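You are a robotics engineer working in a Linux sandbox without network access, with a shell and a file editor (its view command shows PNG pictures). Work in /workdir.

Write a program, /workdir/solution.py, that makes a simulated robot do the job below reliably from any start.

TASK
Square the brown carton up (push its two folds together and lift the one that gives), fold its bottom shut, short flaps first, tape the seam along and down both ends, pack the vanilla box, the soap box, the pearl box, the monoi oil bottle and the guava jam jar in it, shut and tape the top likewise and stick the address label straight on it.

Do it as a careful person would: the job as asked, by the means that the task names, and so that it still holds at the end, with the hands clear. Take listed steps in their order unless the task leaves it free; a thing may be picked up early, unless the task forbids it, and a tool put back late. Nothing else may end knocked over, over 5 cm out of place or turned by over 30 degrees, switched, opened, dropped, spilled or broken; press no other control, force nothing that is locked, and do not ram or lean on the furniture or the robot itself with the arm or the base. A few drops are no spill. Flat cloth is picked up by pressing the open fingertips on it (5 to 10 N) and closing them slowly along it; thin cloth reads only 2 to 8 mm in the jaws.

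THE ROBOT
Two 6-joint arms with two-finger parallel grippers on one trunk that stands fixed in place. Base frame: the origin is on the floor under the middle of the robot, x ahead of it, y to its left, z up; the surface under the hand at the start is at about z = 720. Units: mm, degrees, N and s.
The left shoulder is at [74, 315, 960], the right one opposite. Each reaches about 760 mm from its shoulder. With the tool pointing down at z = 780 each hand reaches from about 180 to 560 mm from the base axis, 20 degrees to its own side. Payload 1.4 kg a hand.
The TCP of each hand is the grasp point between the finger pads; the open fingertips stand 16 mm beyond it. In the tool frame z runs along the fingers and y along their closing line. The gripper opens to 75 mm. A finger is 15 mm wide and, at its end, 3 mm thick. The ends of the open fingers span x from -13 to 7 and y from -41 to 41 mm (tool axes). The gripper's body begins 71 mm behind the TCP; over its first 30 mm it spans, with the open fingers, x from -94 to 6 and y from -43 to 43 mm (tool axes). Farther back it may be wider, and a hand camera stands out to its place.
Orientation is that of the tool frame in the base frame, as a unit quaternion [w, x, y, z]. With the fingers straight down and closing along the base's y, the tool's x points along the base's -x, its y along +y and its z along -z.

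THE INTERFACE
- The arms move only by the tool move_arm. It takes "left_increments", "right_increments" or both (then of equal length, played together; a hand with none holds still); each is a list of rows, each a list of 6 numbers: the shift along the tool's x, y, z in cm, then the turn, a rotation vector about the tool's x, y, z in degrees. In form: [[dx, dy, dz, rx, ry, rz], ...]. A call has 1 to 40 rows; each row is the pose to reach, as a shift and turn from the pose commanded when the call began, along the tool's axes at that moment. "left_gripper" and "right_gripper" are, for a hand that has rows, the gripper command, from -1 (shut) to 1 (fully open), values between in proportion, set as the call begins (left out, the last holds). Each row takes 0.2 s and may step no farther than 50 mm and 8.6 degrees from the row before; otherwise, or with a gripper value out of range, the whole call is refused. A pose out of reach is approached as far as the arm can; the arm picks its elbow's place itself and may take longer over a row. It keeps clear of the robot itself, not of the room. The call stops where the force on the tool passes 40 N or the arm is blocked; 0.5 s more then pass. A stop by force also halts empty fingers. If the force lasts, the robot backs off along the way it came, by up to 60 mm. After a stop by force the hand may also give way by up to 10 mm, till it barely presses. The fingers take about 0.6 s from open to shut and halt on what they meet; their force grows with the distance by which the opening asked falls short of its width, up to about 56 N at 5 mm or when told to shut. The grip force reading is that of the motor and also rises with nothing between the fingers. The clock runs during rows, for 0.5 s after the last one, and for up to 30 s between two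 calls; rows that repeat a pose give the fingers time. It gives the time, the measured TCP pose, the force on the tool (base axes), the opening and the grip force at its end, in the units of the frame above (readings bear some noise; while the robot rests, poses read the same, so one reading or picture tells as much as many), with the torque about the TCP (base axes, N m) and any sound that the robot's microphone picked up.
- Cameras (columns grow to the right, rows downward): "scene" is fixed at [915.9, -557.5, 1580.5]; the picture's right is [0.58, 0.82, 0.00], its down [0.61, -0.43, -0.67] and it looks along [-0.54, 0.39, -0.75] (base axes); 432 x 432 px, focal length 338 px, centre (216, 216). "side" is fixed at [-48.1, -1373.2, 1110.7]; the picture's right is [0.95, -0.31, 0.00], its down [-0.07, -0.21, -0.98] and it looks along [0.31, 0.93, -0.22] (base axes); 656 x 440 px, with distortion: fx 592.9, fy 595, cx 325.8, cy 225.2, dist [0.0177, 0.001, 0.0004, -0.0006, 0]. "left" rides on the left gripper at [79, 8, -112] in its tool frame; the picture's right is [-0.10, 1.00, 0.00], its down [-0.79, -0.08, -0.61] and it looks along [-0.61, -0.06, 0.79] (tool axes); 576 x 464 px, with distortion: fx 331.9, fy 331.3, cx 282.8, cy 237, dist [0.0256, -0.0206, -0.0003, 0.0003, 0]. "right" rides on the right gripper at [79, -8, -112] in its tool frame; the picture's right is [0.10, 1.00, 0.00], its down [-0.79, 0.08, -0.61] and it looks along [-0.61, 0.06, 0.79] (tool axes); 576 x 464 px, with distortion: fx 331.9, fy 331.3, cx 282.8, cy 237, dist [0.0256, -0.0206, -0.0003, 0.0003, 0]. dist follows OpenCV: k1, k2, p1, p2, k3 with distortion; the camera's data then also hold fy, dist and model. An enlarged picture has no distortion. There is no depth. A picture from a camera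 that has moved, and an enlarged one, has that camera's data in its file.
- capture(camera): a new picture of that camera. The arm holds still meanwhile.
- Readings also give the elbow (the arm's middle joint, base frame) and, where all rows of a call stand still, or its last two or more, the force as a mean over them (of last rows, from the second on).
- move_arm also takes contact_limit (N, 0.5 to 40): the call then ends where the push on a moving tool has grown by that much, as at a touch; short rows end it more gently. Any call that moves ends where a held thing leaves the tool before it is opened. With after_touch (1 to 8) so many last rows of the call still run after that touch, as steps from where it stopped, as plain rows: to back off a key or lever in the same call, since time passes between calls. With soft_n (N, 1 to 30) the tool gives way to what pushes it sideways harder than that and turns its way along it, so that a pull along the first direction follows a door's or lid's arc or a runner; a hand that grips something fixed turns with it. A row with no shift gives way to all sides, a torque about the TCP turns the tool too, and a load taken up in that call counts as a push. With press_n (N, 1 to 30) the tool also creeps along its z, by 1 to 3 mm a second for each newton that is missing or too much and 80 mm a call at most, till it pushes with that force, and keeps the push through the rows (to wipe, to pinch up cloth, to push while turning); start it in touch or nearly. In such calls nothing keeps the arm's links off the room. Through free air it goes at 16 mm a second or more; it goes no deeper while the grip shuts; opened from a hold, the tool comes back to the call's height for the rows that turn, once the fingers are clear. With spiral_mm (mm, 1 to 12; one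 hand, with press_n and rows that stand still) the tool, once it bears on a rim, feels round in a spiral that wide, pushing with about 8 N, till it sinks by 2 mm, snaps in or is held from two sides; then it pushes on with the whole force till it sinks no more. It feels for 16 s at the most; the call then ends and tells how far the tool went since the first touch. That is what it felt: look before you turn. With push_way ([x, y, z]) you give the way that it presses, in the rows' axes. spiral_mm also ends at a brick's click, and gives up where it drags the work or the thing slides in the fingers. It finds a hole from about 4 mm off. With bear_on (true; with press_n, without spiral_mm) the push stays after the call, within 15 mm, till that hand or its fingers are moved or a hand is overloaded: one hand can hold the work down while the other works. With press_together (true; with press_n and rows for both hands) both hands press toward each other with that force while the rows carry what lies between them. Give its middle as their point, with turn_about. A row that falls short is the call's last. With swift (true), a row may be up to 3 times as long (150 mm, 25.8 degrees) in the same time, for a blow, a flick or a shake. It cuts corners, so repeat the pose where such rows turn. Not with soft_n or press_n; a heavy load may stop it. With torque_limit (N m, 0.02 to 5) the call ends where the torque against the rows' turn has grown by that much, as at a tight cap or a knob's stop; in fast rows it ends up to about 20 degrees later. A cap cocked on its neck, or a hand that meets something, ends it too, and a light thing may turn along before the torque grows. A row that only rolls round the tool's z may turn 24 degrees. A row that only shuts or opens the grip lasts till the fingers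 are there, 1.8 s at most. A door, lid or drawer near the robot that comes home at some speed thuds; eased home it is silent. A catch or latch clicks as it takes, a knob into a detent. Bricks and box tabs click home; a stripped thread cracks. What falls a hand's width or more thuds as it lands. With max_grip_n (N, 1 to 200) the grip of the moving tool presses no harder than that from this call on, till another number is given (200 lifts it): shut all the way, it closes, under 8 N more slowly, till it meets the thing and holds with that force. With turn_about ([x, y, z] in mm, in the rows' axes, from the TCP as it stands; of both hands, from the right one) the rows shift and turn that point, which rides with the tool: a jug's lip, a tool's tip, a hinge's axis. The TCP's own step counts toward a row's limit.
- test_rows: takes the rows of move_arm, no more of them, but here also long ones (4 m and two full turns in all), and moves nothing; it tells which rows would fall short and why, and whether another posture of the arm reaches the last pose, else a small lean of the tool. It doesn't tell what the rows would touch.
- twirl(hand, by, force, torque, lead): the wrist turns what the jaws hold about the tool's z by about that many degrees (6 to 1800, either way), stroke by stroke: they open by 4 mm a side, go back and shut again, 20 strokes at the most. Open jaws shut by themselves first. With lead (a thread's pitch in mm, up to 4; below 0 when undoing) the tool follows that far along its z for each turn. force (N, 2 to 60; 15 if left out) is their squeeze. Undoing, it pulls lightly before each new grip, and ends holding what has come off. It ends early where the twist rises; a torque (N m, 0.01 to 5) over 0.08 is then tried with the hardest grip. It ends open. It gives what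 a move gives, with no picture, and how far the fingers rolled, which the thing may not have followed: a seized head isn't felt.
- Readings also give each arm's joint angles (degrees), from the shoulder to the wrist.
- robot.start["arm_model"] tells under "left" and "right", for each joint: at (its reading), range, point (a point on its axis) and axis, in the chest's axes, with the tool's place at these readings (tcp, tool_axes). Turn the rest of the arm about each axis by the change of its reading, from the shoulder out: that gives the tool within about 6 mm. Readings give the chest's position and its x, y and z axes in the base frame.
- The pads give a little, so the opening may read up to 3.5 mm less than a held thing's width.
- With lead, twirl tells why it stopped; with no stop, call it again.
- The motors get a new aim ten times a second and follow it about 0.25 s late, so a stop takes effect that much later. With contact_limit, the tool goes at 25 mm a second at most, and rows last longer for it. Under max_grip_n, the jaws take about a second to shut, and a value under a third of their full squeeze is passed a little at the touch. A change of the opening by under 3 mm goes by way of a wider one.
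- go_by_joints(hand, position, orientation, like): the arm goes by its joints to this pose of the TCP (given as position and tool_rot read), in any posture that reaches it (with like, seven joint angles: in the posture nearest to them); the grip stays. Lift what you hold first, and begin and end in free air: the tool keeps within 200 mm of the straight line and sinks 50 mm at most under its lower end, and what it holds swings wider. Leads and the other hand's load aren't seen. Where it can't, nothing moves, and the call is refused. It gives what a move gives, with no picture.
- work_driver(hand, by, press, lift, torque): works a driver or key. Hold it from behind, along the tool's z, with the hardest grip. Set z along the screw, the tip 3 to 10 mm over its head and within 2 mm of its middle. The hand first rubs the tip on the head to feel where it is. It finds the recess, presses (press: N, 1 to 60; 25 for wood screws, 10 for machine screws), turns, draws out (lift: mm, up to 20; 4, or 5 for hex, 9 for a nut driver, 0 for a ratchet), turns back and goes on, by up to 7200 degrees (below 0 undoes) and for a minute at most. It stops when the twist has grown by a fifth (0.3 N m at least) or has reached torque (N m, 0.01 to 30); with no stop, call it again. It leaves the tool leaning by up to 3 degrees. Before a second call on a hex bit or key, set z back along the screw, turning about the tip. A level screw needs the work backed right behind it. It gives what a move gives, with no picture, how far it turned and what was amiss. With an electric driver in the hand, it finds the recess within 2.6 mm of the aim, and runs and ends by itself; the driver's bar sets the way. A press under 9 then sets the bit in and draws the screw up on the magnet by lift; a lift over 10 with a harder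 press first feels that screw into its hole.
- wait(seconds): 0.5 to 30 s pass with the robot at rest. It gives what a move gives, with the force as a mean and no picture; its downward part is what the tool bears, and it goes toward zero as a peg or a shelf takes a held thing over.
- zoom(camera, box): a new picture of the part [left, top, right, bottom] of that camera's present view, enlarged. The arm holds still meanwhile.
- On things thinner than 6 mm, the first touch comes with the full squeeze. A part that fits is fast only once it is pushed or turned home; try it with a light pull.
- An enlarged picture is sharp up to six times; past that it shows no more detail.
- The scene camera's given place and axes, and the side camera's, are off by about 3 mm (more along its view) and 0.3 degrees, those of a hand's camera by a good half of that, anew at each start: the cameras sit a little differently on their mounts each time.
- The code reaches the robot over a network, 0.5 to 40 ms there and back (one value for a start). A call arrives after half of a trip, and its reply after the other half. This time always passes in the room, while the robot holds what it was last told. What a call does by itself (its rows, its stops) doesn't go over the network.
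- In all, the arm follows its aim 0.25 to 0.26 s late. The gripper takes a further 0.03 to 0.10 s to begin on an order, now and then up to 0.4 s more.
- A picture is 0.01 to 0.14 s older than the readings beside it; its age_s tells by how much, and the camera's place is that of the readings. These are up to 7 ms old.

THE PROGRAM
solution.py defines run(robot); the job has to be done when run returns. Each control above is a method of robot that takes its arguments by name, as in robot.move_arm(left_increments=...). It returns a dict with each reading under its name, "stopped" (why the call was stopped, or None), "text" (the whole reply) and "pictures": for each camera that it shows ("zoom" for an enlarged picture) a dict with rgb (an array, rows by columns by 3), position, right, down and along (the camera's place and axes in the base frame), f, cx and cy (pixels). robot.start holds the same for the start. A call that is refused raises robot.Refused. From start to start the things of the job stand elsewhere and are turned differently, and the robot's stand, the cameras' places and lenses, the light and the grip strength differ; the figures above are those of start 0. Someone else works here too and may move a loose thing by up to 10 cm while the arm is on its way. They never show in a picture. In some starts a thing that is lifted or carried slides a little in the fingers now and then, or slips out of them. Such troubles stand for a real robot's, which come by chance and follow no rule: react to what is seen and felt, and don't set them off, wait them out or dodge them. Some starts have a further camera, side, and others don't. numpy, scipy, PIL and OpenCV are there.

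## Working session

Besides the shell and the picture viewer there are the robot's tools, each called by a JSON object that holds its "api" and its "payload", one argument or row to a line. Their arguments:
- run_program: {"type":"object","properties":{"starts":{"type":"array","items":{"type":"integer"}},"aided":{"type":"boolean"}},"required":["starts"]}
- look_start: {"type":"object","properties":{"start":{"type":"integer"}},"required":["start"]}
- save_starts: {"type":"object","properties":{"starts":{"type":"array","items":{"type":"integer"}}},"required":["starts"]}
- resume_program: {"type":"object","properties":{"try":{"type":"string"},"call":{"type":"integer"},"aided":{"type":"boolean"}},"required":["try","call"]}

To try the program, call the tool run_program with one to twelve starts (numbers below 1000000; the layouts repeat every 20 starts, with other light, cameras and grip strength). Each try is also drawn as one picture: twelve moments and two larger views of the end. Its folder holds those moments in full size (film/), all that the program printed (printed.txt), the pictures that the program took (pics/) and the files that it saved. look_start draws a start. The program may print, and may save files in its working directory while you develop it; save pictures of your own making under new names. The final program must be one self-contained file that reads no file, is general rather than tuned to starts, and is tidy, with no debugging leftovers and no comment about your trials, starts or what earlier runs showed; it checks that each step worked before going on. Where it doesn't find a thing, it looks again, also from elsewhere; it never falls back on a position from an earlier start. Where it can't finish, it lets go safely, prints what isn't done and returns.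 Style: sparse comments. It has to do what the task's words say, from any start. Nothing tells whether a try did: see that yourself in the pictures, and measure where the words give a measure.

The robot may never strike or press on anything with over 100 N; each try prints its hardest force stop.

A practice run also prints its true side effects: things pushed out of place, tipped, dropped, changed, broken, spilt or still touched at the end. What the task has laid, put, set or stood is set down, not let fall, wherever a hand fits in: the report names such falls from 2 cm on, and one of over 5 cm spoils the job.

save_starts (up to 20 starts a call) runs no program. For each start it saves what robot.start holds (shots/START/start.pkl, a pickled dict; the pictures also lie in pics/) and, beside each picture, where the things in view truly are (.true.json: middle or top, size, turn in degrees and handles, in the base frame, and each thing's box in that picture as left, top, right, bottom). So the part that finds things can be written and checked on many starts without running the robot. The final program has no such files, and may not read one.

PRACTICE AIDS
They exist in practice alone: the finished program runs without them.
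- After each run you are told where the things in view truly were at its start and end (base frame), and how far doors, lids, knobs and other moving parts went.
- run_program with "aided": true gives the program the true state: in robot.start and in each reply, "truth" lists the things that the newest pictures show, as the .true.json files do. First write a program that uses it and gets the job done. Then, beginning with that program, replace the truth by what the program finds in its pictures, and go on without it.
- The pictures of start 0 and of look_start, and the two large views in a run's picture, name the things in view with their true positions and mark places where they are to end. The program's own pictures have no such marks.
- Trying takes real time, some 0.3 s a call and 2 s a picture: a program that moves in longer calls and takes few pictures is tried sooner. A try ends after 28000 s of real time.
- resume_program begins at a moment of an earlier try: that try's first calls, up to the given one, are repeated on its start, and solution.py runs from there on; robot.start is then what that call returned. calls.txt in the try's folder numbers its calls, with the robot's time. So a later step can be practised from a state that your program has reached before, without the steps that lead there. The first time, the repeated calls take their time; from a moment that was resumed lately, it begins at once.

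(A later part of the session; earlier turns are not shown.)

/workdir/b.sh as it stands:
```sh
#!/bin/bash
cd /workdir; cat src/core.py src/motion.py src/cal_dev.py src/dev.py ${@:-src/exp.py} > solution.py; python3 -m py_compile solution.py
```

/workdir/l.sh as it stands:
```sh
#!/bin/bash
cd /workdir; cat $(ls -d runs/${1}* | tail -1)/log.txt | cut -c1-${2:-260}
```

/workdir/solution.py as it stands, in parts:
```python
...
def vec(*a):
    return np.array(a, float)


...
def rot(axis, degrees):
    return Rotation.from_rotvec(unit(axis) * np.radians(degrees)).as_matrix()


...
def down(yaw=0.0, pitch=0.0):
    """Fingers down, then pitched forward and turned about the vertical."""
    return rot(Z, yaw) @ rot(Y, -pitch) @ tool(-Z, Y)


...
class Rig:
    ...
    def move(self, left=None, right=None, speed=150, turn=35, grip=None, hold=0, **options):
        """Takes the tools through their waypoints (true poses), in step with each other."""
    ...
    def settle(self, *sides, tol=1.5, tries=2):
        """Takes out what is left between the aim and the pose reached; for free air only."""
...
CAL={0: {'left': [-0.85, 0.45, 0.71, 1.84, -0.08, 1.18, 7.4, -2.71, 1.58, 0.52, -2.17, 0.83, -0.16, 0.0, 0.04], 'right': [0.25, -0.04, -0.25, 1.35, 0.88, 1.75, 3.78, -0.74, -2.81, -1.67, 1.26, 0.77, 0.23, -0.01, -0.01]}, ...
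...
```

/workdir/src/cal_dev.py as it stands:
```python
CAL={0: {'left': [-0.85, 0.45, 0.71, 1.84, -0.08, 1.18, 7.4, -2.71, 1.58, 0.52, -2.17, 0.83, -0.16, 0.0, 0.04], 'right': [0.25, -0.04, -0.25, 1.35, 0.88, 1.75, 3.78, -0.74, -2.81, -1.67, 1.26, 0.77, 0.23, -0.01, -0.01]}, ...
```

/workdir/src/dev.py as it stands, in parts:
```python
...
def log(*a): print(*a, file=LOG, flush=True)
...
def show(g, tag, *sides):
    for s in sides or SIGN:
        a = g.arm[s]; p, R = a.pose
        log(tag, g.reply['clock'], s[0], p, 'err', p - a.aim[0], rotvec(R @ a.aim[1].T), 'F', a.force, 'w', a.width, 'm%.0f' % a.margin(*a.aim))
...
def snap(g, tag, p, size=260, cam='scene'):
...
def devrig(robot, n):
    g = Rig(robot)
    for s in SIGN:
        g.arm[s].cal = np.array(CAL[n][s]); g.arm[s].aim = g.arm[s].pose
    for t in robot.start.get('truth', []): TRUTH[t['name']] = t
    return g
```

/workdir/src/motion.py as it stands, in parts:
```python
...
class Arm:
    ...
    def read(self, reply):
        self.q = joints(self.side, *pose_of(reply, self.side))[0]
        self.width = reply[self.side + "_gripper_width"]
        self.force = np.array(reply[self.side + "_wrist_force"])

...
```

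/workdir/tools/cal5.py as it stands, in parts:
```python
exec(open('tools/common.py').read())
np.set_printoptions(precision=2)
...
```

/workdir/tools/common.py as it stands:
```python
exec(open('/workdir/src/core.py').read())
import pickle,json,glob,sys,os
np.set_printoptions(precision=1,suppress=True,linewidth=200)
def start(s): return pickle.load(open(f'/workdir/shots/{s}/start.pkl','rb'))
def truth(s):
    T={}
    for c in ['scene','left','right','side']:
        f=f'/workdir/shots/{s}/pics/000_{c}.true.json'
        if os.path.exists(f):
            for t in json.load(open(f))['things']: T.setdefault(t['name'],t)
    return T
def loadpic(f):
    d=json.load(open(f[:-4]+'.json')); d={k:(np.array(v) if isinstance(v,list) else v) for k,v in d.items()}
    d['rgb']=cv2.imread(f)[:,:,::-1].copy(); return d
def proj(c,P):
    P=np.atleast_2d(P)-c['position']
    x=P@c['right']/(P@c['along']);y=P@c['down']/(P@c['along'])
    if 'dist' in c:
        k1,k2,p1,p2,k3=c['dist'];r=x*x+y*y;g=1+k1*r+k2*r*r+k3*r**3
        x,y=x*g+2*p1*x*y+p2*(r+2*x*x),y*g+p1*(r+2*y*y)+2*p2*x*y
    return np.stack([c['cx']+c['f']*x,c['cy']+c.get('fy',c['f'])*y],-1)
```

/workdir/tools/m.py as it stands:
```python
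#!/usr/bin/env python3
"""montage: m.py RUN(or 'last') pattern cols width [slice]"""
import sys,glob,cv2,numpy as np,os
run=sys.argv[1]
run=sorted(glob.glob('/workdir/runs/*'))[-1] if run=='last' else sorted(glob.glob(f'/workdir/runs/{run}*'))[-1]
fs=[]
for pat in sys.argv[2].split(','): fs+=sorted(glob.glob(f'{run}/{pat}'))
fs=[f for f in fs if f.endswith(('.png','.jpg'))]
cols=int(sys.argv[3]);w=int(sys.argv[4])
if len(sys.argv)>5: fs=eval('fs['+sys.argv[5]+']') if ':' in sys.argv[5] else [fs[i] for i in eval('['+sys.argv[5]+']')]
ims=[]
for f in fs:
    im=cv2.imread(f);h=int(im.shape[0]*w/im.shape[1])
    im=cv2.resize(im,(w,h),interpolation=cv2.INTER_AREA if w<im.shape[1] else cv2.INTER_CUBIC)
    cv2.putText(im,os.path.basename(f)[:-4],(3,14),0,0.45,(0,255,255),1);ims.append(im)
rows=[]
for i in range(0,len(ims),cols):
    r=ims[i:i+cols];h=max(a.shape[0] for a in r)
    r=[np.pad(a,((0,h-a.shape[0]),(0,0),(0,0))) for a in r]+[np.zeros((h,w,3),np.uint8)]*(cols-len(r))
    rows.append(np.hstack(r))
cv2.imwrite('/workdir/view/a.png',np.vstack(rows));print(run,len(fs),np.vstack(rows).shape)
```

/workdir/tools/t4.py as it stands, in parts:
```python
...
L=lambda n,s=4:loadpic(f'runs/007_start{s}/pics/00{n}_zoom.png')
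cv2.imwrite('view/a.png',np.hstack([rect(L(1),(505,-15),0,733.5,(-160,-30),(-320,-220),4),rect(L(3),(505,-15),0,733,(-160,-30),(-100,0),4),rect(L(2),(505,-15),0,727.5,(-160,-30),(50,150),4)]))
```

{"api": "run_program", "payload": {
  "starts": [0]
}}

```text
start 0: the program ran to its end; ended at 35 s after 28 calls; force stops 0; side effects: none; picture: runs/008_start0/film.png
truly, at the start (base frame, mm): brown carton middle [405.0, 35.0, 722.0], turned -90.0 degrees; vanilla box middle [488.0, -574.0, 733.0], turned 179.0 degrees; brown carton inside top [355.0, 35.0, 808.0], turned -90.0 degrees; soap box middle [349.0, 301.0, 734.0], turned -39.0 degrees; pearl box middle [313.0, 402.0, 737.0], turned 36.0 degrees; monoi oil bottle middle [242.0, 315.0, 759.0], turned 64.0 degrees; guava jam jar middle [444.0, 419.0, 753.0], turned -56.0 degrees; address label middle [565.0, 295.0, 795.0], turned -90.0 degrees; brown carton back bottom flap middle [306.0, -135.0, 732.0], turned to 0.0 degrees (shut 90.0, open 0.0); brown carton front bottom flap middle [306.0, 35.0, 722.0], turned to 0.0 degrees (shut 90.0, open 0.0); brown carton right bottom flap middle [310.0, -170.0, 725.0], turned to -0.0 degrees (shut 90.0, open 0.0); brown carton left bottom flap middle [310.0, 70.0, 729.0], turned to 0.0 degrees (shut 90.0, open 0.0); brown carton back wall middle [405.0, -135.0, 732.0], turned to 178.0 degrees (shut 90.0, open 0.0); brown carton right wall middle [405.0, -170.0, 725.0], turned to 2.0 degrees (shut 90.0, open 0.0); brown carton left wall middle [405.0, 70.0, 729.0], turned to 2.0 degrees (shut 90.0, open 0.0); brown carton back top flap middle [504.0, -135.0, 732.0], turned to 0.0 degrees (shut 90.0, open 0.0)
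truly, at the end (base frame, mm): brown carton middle [405.0, 35.0, 722.0], turned -90.0 degrees; vanilla box middle [488.0, -574.0, 733.0], turned 179.0 degrees; brown carton inside top [355.0, 35.0, 808.0], turned -90.0 degrees; soap box middle [349.0, 301.0, 734.0], turned -39.0 degrees; pearl box middle [313.0, 402.0, 737.0], turned 36.0 degrees; monoi oil bottle middle [242.0, 315.0, 759.0], turned 64.0 degrees; guava jam jar middle [444.0, 419.0, 753.0], turned -56.0 degrees; address label middle [565.0, 295.0, 795.0], turned -90.0 degrees; blue tape gun middle [424.0, -371.0, 749.0], turned 10.0 degrees; brown carton right bottom flap middle [310.0, -170.0, 725.0], turned to -0.0 degrees (shut 90.0, open 0.0); brown carton right wall middle [405.0, -170.0, 725.0], turned to 2.0 degrees (shut 90.0, open 0.0); brown carton back bottom flap middle [306.0, -135.0, 732.0], turned to 0.0 degrees (shut 90.0, open 0.0); brown carton back wall middle [405.0, -135.0, 732.0], turned to 178.0 degrees (shut 90.0, open 0.0); brown carton right top flap middle [500.0, -170.0, 725.0], turned to -0.0 degrees (shut 90.0, open 0.0); brown carton back top flap middle [504.0, -135.0, 732.0], turned to 0.0 degrees (shut 90.0, open 0.0)
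truly, parts that move: brown carton back bottom flap turns from 90 (shut) to 0 (open) degrees: 0 at the start, 0 to 0 on the way, 0 at the end; brown carton front bottom flap turns from 90 (shut) to 0 (open) degrees: 0 at the start, 0 to 0 on the way, 0 at the end; brown carton right bottom flap turns from 90 (shut) to 0 (open) degrees: -0 at the start, -0 to -0 on the way, -0 at the end; brown carton left bottom flap turns from 90 (shut) to 0 (open) degrees: 0 at the start, 0 to 0 on the way, 0 at the end; brown carton back wall turns from 90 (shut) to 0 (open) degrees: 178 at the start, 178 to 178 on the way, 178 at the end; brown carton right wall turns from 90 (shut) to 0 (open) degrees: 2 at the start, 2 to 2 on the way, 2 at the end; brown carton left wall turns from 90 (shut) to 0 (open) degrees: 2 at the start, 2 to 2 on the way, 2 at the end; brown carton back top flap turns from 90 (shut) to 0 (open) degrees: 0 at the start, 0 to 0 on the way, 0 at the end
```

```bash
cd /workdir; ./l.sh; cat > tools/t5.py <<'E'
exec(open('tools/common.py').read())
D=pickle.load(open(sorted(glob.glob('runs/*/hand.pkl'))[-1],'rb'));ims=[]
for k,(pic,(p,R)) in enumerate(D[:4]):
    s=2.2;g=np.mgrid[-280:30:1/s,-130:130:1/s]
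    if k in(0,4): P=np.stack([g[1],0*g[0],g[0]],-1)
    else: P=np.stack([0*g[0]-20,g[1],g[0]],-1)
    uv=(proj(pic,(p+P@R.T).reshape(-1,3))-0.5).reshape(*g[0].shape,2).astype(np.float32)
    im=cv2.remap(pic['rgb'],uv[...,0],uv[...,1],cv2.INTER_CUBIC)[:,:,::-1];im=(255*(im/255.)**0.45).astype(np.uint8)
    for x in range(-120,130,20):
        u=int((x+130)*s);im[:,u]=im[:,u]//2+np.uint8([0,0,120]);cv2.putText(im,str(x),(u+2,12),0,0.35,(0,255,255),1)
    for y in range(-260,30,20):
        v=int((y+280)*s);im[v]=im[v]//2+np.uint8([0,0,120]);cv2.putText(im,str(y),(2,v-2),0,0.35,(0,255,255),1)
    ims.append(im)
cv2.imwrite('view/a.png',np.hstack([ims[0],ims[2],ims[3]]))
E
python3 tools/t5.py
```

```text
a 2.9 r [ 382.2 -482.2  931. ] err [ 2.2 -2.2  1. ] [-0.2 -0.3 -0. ] F [-2.4  2.2 -0.6] w 74.8 m16
b 4.3 r [ 378.6 -478.2  930.7] err [-1.4  1.8  0.7] [ 0.3 -0.   0.1] F [ 1.3 -0.8 -1.7] w 74.8 m16
a 7.4 r [ 379.9 -478.4  926.6] err [-0.1  1.6 -3.4] [0.6 0.4 0.3] F [ 1.8 -1.   0.6] w 74.8 m20
b 8.2 r [ 379.2 -480.4  929. ] err [-0.8 -0.4 -1. ] [-0.1  0.2 -0.1] F [ 0.8 -0.9 -0.9] w 74.8 m20
a 13.6 r [ 379.1 -480.9  927.6] err [-0.9 -0.9 -2.4] [-0.2  0.4 -0. ] F [ 3.1 -1.1 -0.6] w 74.8 m21
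b 15.0 r [ 380.6 -481.   930.2] err [ 0.6 -1.   0.2] [-0.4 -0.   0.1] F [ 1.3 -1.2  0.7] w 74.8 m21
a 16.4 r [ 378.7 -481.   929. ] err [-1.3 -1.  -1. ] [-0.3  0.2 -0. ] F [ 0.5 -0.6  0.3] w 0.1 m21
b 17.9 r [ 380.2 -479.7  930.2] err [0.2 0.3 0.2] [-0.2 -0.  -0.3] F [-0.8 -0.3 -0.7] w 0.1 m21
a 20.9 r [ 380.6 -479.7  930.8] err [0.6 0.3 0.8] [-0.2 -0.2  0.1] F [-3.9  2.5 -1.6] w 0.1 m16
b 20.9 r [ 380.6 -479.7  930.8] err [0.6 0.3 0.8] [-0.2 -0.2  0.1] F [-3.9  2.5 -1.6] w 0.1 m16
a 24.4 r [ 299.9 -100.3  801.6] err [-0.1 -0.3  1.6] [-0.2  0.2 -0. ] F [-2.4 -2.9 -0.2] w 0.1 m45
b 25.1 r [ 299.2 -100.6  798.9] err [-0.8 -0.6 -1.1] [ 0.2 -0.3  0.1] F [0.6 0.5 0.1] w 0.1 m45
a 26.6 r [451.2 -98.2 800.5] err [1.2 1.8 0.5] [ 0.2 -0.5 -0.3] F [-4.2 -1.9  0.7] w 0.1 m61
b 27.3 r [450.8 -99.9 800.5] err [0.8 0.1 0.5] [ 0.  -0.3 -0.2] F [0.1 0.1 0.7] w 0.1 m61
a 28.1 r [ 448.4 -101.2  778.7] err [-1.6 -1.2 -1.3] [0.1 0.3 0.1] F [-0.2 -0.1  1. ] w 0.1 m64
b 28.8 r [ 449.4 -100.8  779.3] err [-0.6 -0.8 -0.7] [-0.3  0.1  0.1] F [-2.3 -0.6  0. ] w 0.1 m64
a 29.5 r [436.1 -97.8 777.7] err [-3.9 -2.8 -7.3] [-0.6  1.   0.3] F [ 1.3  0.9 -1. ] w 0.1 m64
b 31.0 r [439.7 -93.9 785. ] err [-0.3  1.1 -0. ] [ 0.4 -0.3 -0. ] F [ 1.3  2.1 -1.3] w 0.1 m64
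a 34.0 r [ 300.9 -400.2  902.3] err [ 0.9 -0.2  2.3] [-0.3 -0.6 -0.3] F [ 1.2 -0.6 -2. ] w 0.1 m44
b 34.7 r [ 300.7 -399.5  899.7] err [ 0.7  0.5 -0.3] [0.1 0.2 0.4] F [-1.9  0.6 -1. ] w 0.1 m44
```

View /workdir/view/a.png

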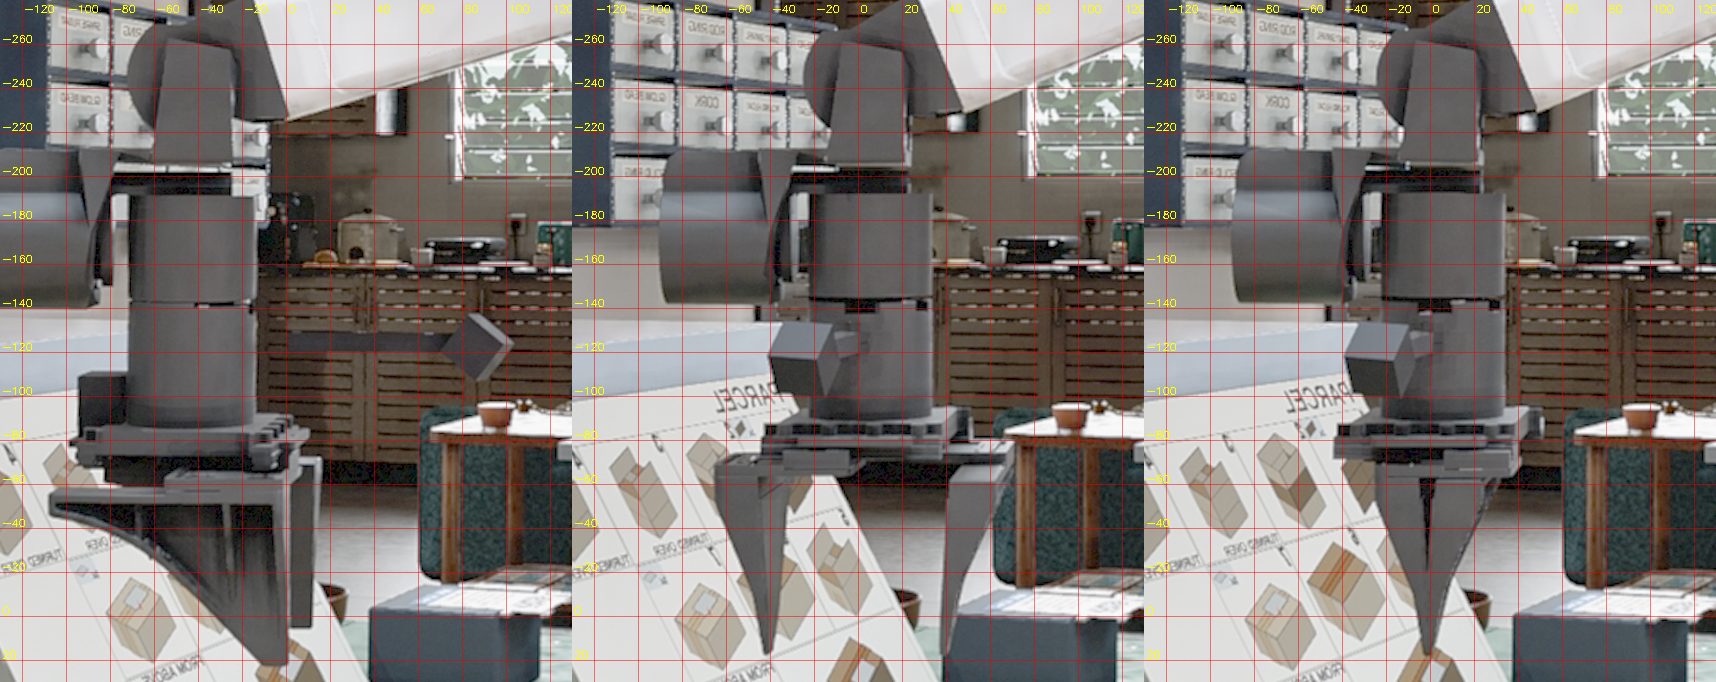

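```bash
cd /workdir
cat > src/exp.py <<'E'
def tip(p,R,at=(-3,0,16)):
    return np.asarray(p,float)-R@vec(*at),R
def tr(g,tag):
    r=g.reply
    log('   T',tag,' '.join('%s=%s' % (''.join(w[0] for w in t['name'].split()[2:]), t['now']) for t in r['truth'] if 'now' in t),[(t['centre'], t['yaw'], t['tilt']) for t in r['truth'] if t['name'] == 'brown carton'])
def run(robot):
    g=devrig(robot,0)
    c=vec(405,35,720)
    def L(y,z,lean): return tip(c+vec(-10,y,z),rot(X,-lean)@down(0,15))
    def Rr(y,z,lean): return tip(c+vec(-10,y,z),rot(X,lean)@down(0,15))
    g.move(left=L(133,150,0),right=Rr(-303,150,10),grip={'left':0,'right':0})
    g.move(left=L(133,20,0),right=Rr(-303,20,10));g.settle('left','right')
    g.move(left=L(133,1,0),right=Rr(-303,2,10),speed=40);show(g,'down')
    g.move(left=L(110,0,0),right=Rr(-278,2,10),speed=30);show(g,'squeeze');tr(g,'')
    snap(g,'sq',c+vec(0,-50,60),300)
    for th in [10,20,35,50,70,90,110,125]:
        sh=-th*0.8
        ov=max(0,14-th*0.25)
        t=np.radians(th)
        g.move(left=L(123-ov+sh,1,min(th*0.55,60)),right=Rr(-123+sh-165*np.cos(t)+ov,2+160*np.sin(t),10+th*0.25),speed=50);show(g,'th%d'%th);tr(g,'')
        if th in(20,50,90,125): snap(g,'th%d'%th,c+vec(0,-50,60),300)
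    robot.wait(seconds=2)
    g.move(right=Rr(-330,200,30),speed=60);tr(g,'rel')
    snap(g,'rel',c+vec(0,-50,60),300)
    g.move(left=L(123,250,20),speed=100);tr(g,'rel')
    robot.wait(seconds=10)
    snap(g,'rel',c+vec(0,-50,60),300)
E
./b.sh
```

```text
(no output)
```

{"api": "run_program", "payload": {
  "starts": [0],
  "aided": true
}}

```text
start 0: the program ran to its end; ended at 41 s after 25 calls; force stops 0; side effects: none; picture: runs/009_start0/film.png
truly, at the start (base frame, mm): brown carton middle [405.0, 35.0, 722.0], turned -90.0 degrees; vanilla box middle [488.0, -574.0, 733.0], turned 179.0 degrees; brown carton inside top [355.0, 35.0, 808.0], turned -90.0 degrees; soap box middle [349.0, 301.0, 734.0], turned -39.0 degrees; pearl box middle [313.0, 402.0, 737.0], turned 36.0 degrees; monoi oil bottle middle [242.0, 315.0, 759.0], turned 64.0 degrees; guava jam jar middle [444.0, 419.0, 753.0], turned -56.0 degrees; address label middle [565.0, 295.0, 795.0], turned -90.0 degrees; brown carton back bottom flap middle [306.0, -135.0, 732.0], turned to 0.0 degrees (shut 90.0, open 0.0); brown carton front bottom flap middle [306.0, 35.0, 722.0], turned to 0.0 degrees (shut 90.0, open 0.0); brown carton right bottom flap middle [310.0, -170.0, 725.0], turned to -0.0 degrees (shut 90.0, open 0.0); brown carton left bottom flap middle [310.0, 70.0, 729.0], turned to 0.0 degrees (shut 90.0, open 0.0); brown carton back wall middle [405.0, -135.0, 732.0], turned to 178.0 degrees (shut 90.0, open 0.0); brown carton right wall middle [405.0, -170.0, 725.0], turned to 2.0 degrees (shut 90.0, open 0.0); brown carton left wall middle [405.0, 70.0, 729.0], turned to 2.0 degrees (shut 90.0, open 0.0); brown carton back top flap middle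 [504.0, -135.0, 732.0], turned to 0.0 degrees (shut 90.0, open 0.0)
truly, at the end (base frame, mm): brown carton middle [408.0, -57.0, 722.0], turned -85.0 degrees; vanilla box middle [488.0, -574.0, 733.0], turned 179.0 degrees; brown carton inside top [359.0, -61.0, 808.0], turned -85.0 degrees; soap box middle [349.0, 301.0, 734.0], turned -39.0 degrees; pearl box middle [313.0, 402.0, 737.0], turned 36.0 degrees; monoi oil bottle middle [242.0, 315.0, 759.0], turned 64.0 degrees; guava jam jar middle [444.0, 419.0, 753.0], turned -56.0 degrees; address label middle [565.0, 295.0, 795.0], turned -90.0 degrees; brown carton right wall middle [426.0, -261.0, 725.0], turned to 2.0 degrees (shut 90.0, open 0.0); brown carton back wall middle [423.0, -226.0, 732.0], turned to 178.0 degrees (shut 90.0, open 0.0); brown carton right bottom flap middle [332.0, -270.0, 725.0], turned to -0.0 degrees (shut 90.0, open 0.0); blue tape gun middle [427.0, -407.0, 749.0], turned 2.0 degrees; brown carton back bottom flap middle [325.0, -235.0, 731.0], turned to 0.4 degrees (shut 90.0, open 0.0); brown carton right top flap middle [521.0, -253.0, 725.0], turned to -0.0 degrees (shut 90.0, open 0.0); brown carton back top flap middle [522.0, -218.0, 731.0], turned to 0.4 degrees (shut 90.0, open 0.0); brown carton left wall middle [405.0, -22.0, 729.0], turned to 2.0 degrees (shut 90.0, open 0.0)
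truly, parts that move: brown carton back bottom flap turns from 90 (shut) to 0 (open) degrees: 0 at the start, 0 to 0.4 on the way, 0.4 at the end; brown carton front bottom flap turns from 90 (shut) to 0 (open) degrees: 0 at the start, 0 to 0 on the way, 0 at the end; brown carton right bottom flap turns from 90 (shut) to 0 (open) degrees: -0 at the start, -0 to -0 on the way, -0 at the end; brown carton left bottom flap turns from 90 (shut) to 0 (open) degrees: 0 at the start, 0 to 0.1 on the way, 0.1 at the end; brown carton back wall turns from 90 (shut) to 0 (open) degrees: 178 at the start, 178 to 178 on the way, 178 at the end; brown carton right wall turns from 90 (shut) to 0 (open) degrees: 2 at the start, 2 to 2 on the way, 2 at the end; brown carton left wall turns from 90 (shut) to 0 (open) degrees: 2 at the start, 2 to 2 on the way, 2 at the end; brown carton back top flap turns from 90 (shut) to 0 (open) degrees: 0 at the start, 0 to 0.4 on the way, 0.4 at the end
```

```bash
cd /workdir; ./l.sh; tools/m.py last 's*.jpg' 4 400
```

```text
down 7.5 l [386.8 168.5 736.2] err [-1.1  0.5  0.5] [0.2 0.2 0.1] F [-0.6  0.6  0.6] w 0.1 m55
down 7.5 r [ 388.1 -269.8  737.6] err [0.2 0.7 1.1] [ 0.1 -0.1  0. ] F [-0.2 -0.4  0.1] w 0.1 m48
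squeeze 9.1 l [387.8 156.8 736.3] err [-0.1 11.8  1.6] [2.3 0.3 0.1] F [-1.7  4.2  1.9] w 0.1 m58
squeeze 9.1 r [ 386.8 -256.6  735.8] err [ -1.1 -11.1  -0.7] [-2.3  0.1 -0.7] F [-1.8 -4.3  6.7] w 0.1 m48
   T  lw=2.0 rw=2.0 rbf=-0.0 lbf=0.0 bw=178.0 ltf=0.0 bbf=0.0 [([405.0, 37.0, 722.0], -90.0, 0)]
   truth sq lw=2.0 rw=2.0 rbf=-0.0 lbf=0.0 bw=178.0 ltf=0.0 rtf=-0.0 [([405.0, 37.0, 722.0], -90.0, 0)]
th10 10.2 l [388.  157.  735.7] err [ 0.1 17.1  0.1] [4.  0.2 0.8] F [0.3 1.7 2.7] w 0.1 m56
th10 10.2 r [ 388.  -256.5  761.4] err [ 0.  -6.3 -2.7] [-2.   0.4 -0.4] F [-0.4 -0.3 -1.3] w 0.1 m49
   T  lw=2.0 rw=2.0 rbf=-0.0 lbf=0.0 bw=178.0 ltf=0.0 rtf=-0.0 [([406.0, 37.0, 729.0], -90.0, 4)]
th20 11.4 l [388.  156.7 735.6] err [-0.  20.9  0.2] [4.4 0.3 1.3] F [0.8 2.9 2.7] w 0.1 m54
th20 11.4 r [ 388.7 -256.7  788.2] err [ 0.8 -2.9 -2.7] [-1.2  0.4 -0.2] F [ 0.5 -0.4 -1.6] w 0.1 m50
   T  lw=2.0 rw=2.0 lbf=0.0 rbf=-0.0 bw=178.0 ltf=0.0 rtf=-0.0 [([406.0, 36.0, 737.0], -90.0, 7)]
   truth th20 lw=2.0 rw=2.0 lbf=0.0 rbf=-0.0 bw=178.0 ltf=0.0 rtf=-0.0 [([406.0, 36.0, 737.0], -90.0, 7)]
th35 12.8 l [388.3 138.  735.7] err [0.4 8.4 0.8] [ 1.2 -0.   0.4] F [-0.6  1.4  0.8] w 0.1 m51
th35 12.8 r [ 389.2 -252.3  827.6] err [ 1.3 -1.7 -0.1] [-0.7 -0.3 -0.1] F [-0.5  0.7 -1.3] w 0.1 m53
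   T  lw=2.0 rw=2.0 lbf=0.1 bw=178.0 ltf=0.1 rbf=-0.0 fbf=0.0 [([406.0, 14.0, 722.0], -89.0, 0)]
th50 14.1 l [387.7 126.1 734.9] err [-0.3  2.9  0.9] [0.8 0.1 0.2] F [0.  0.2 0.5] w 0.1 m49
th50 14.1 r [ 388.  -238.3  857.2] err [ 0.1 -0.1 -0.9] [-0.4 -0.2 -0.2] F [-0.6 -1.3 -0.1] w 0.1 m55
   T  lw=2.0 lbf=0.1 rw=2.0 ltf=0.1 bw=178.0 rbf=-0.0 fbf=0.0 bbf=0.4 [([405.0, -2.0, 722.0], -88.0, 0)]
   truth th50 lw=2.0 lbf=0.1 rw=2.0 ltf=0.1 bw=178.0 rbf=-0.0 fbf=0.0 bbf=0.4 [([405.0, -2.0, 722.0], -88.0, 0)]
th70 15.7 l [387.  114.6 733.1] err [-1.   3.5  0.6] [0.6 0.1 0.2] F [-0.7  0.9  1.9] w 0.1 m47
th70 15.7 r [ 388.4 -207.1  884.6] err [ 0.4  0.1 -0.8] [-0.3 -0.1  0. ] F [-0.9 -0.3 -1. ] w 0.1 m56
   T  lw=2.0 lbf=0.1 ltf=0.1 bw=178.0 fbf=0.0 rw=2.0 ftf=0.0 bbf=0.4 [([405.0, -14.0, 722.0], -87.0, 0)]
th90 17.2 l [390.  107.5 731. ] err [ 2.1 10.4  0.4] [1.  0.3 1.7] F [-0.7  4.5  3.4] w 0.1 m46
th90 17.2 r [ 388.1 -167.7  894.6] err [0.2 0.2 0.2] [-0.   0.2 -0.1] F [2.5 0.3 0.5] w 0.1 m57
   T  lw=2.0 ltf=0.1 lbf=0.1 ftf=0.0 fbf=0.0 bw=178.0 bbf=0.4 rw=2.0 [([404.0, -22.0, 722.0], -86.0, 0)]
   truth th90 lw=2.0 ltf=0.1 lbf=0.1 ftf=0.0 fbf=0.0 bw=178.0 bbf=0.4 rw=2.0 [([404.0, -22.0, 722.0], -86.0, 0)]
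th110 18.8 l [390.6  89.1 728.8] err [2.6 6.4 0.4] [0.2 0.1 1.2] F [-0.1  2.5  1.3] w 0.1 m38
th110 18.8 r [ 388.2 -128.1  885.2] err [0.2 0.4 1.2] [-0.2 -0.1  0.2] F [ 0.1 -0.2  1.6] w 0.1 m54
   T  lw=2.0 ltf=0.1 lbf=0.1 ftf=0.0 fbf=0.0 bw=178.0 bbf=0.4 rw=2.0 [([406.0, -43.0, 722.0], -85.0, 0)]
th125 20.1 l [392.4  76.  728.6] err [4.5 5.3 0.3] [0.2 0.1 0.9] F [0.1 2.6 3.3] w 0.1 m39
th125 20.1 r [ 387.8 -102.4  864.7] err [-0.1  0.6  0.6] [0.1 0.1 0.1] F [-0.6  0.   1. ] w 0.1 m51
   T  lw=2.0 ltf=0.1 lbf=0.1 ftf=0.0 fbf=0.0 bw=178.0 bbf=0.4 rw=2.0 [([408.0, -56.0, 722.0], -85.0, 0)]
   truth th125 lw=2.0 ltf=0.1 lbf=0.1 ftf=0.0 fbf=0.0 bw=178.0 bbf=0.4 rw=2.0 [([408.0, -56.0, 722.0], -85.0, 0)]
   T rel lw=2.0 ltf=0.1 lbf=0.1 ftf=0.0 fbf=0.0 rw=2.0 bw=178.0 rbf=-0.0 [([408.0, -57.0, 722.0], -85.0, 0)]
   truth rel lw=2.0 ltf=0.1 lbf=0.1 ftf=0.0 fbf=0.0 rw=2.0 bw=178.0 rbf=-0.0 [([408.0, -57.0, 722.0], -85.0, 0)]
   T rel rw=2.0 bw=178.0 rbf=-0.0 bbf=0.4 rtf=-0.0 btf=0.4 lw=2.0 [([408.0, -57.0, 722.0], -85.0, 0)]
   truth rel rw=2.0 bw=178.0 rbf=-0.0 bbf=0.4 rtf=-0.0 btf=0.4 lw=2.0 [([408.0, -57.0, 722.0], -85.0, 0)]
/workdir/runs/009_start0 7 (800, 1600, 3)
```

View /workdir/view/a.png

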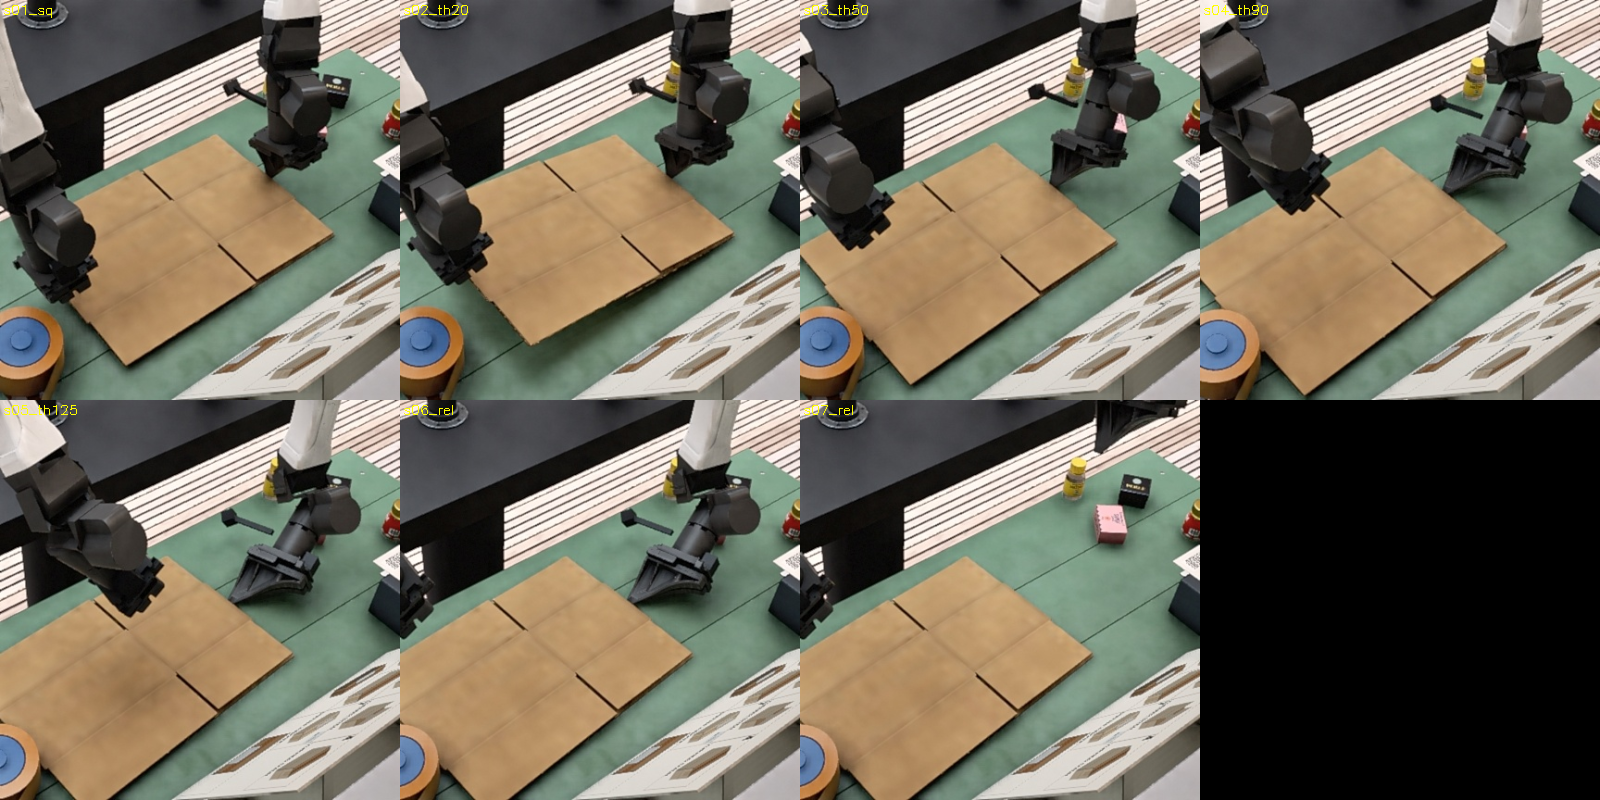

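```bash
cd /workdir; ls; cat b.sh l.sh
```

```text
__pycache__
b.sh
l.sh
pics
runs
shots
solution.py
src
start0
tools
view
#!/bin/bash
cd /workdir; cat src/core.py src/motion.py src/cal_dev.py src/dev.py ${@:-src/exp.py} > solution.py; python3 -m py_compile solution.py
#!/bin/bash
cd /workdir; cat $(ls -d runs/${1}* | tail -1)/log.txt | cut -c1-${2:-260}
```

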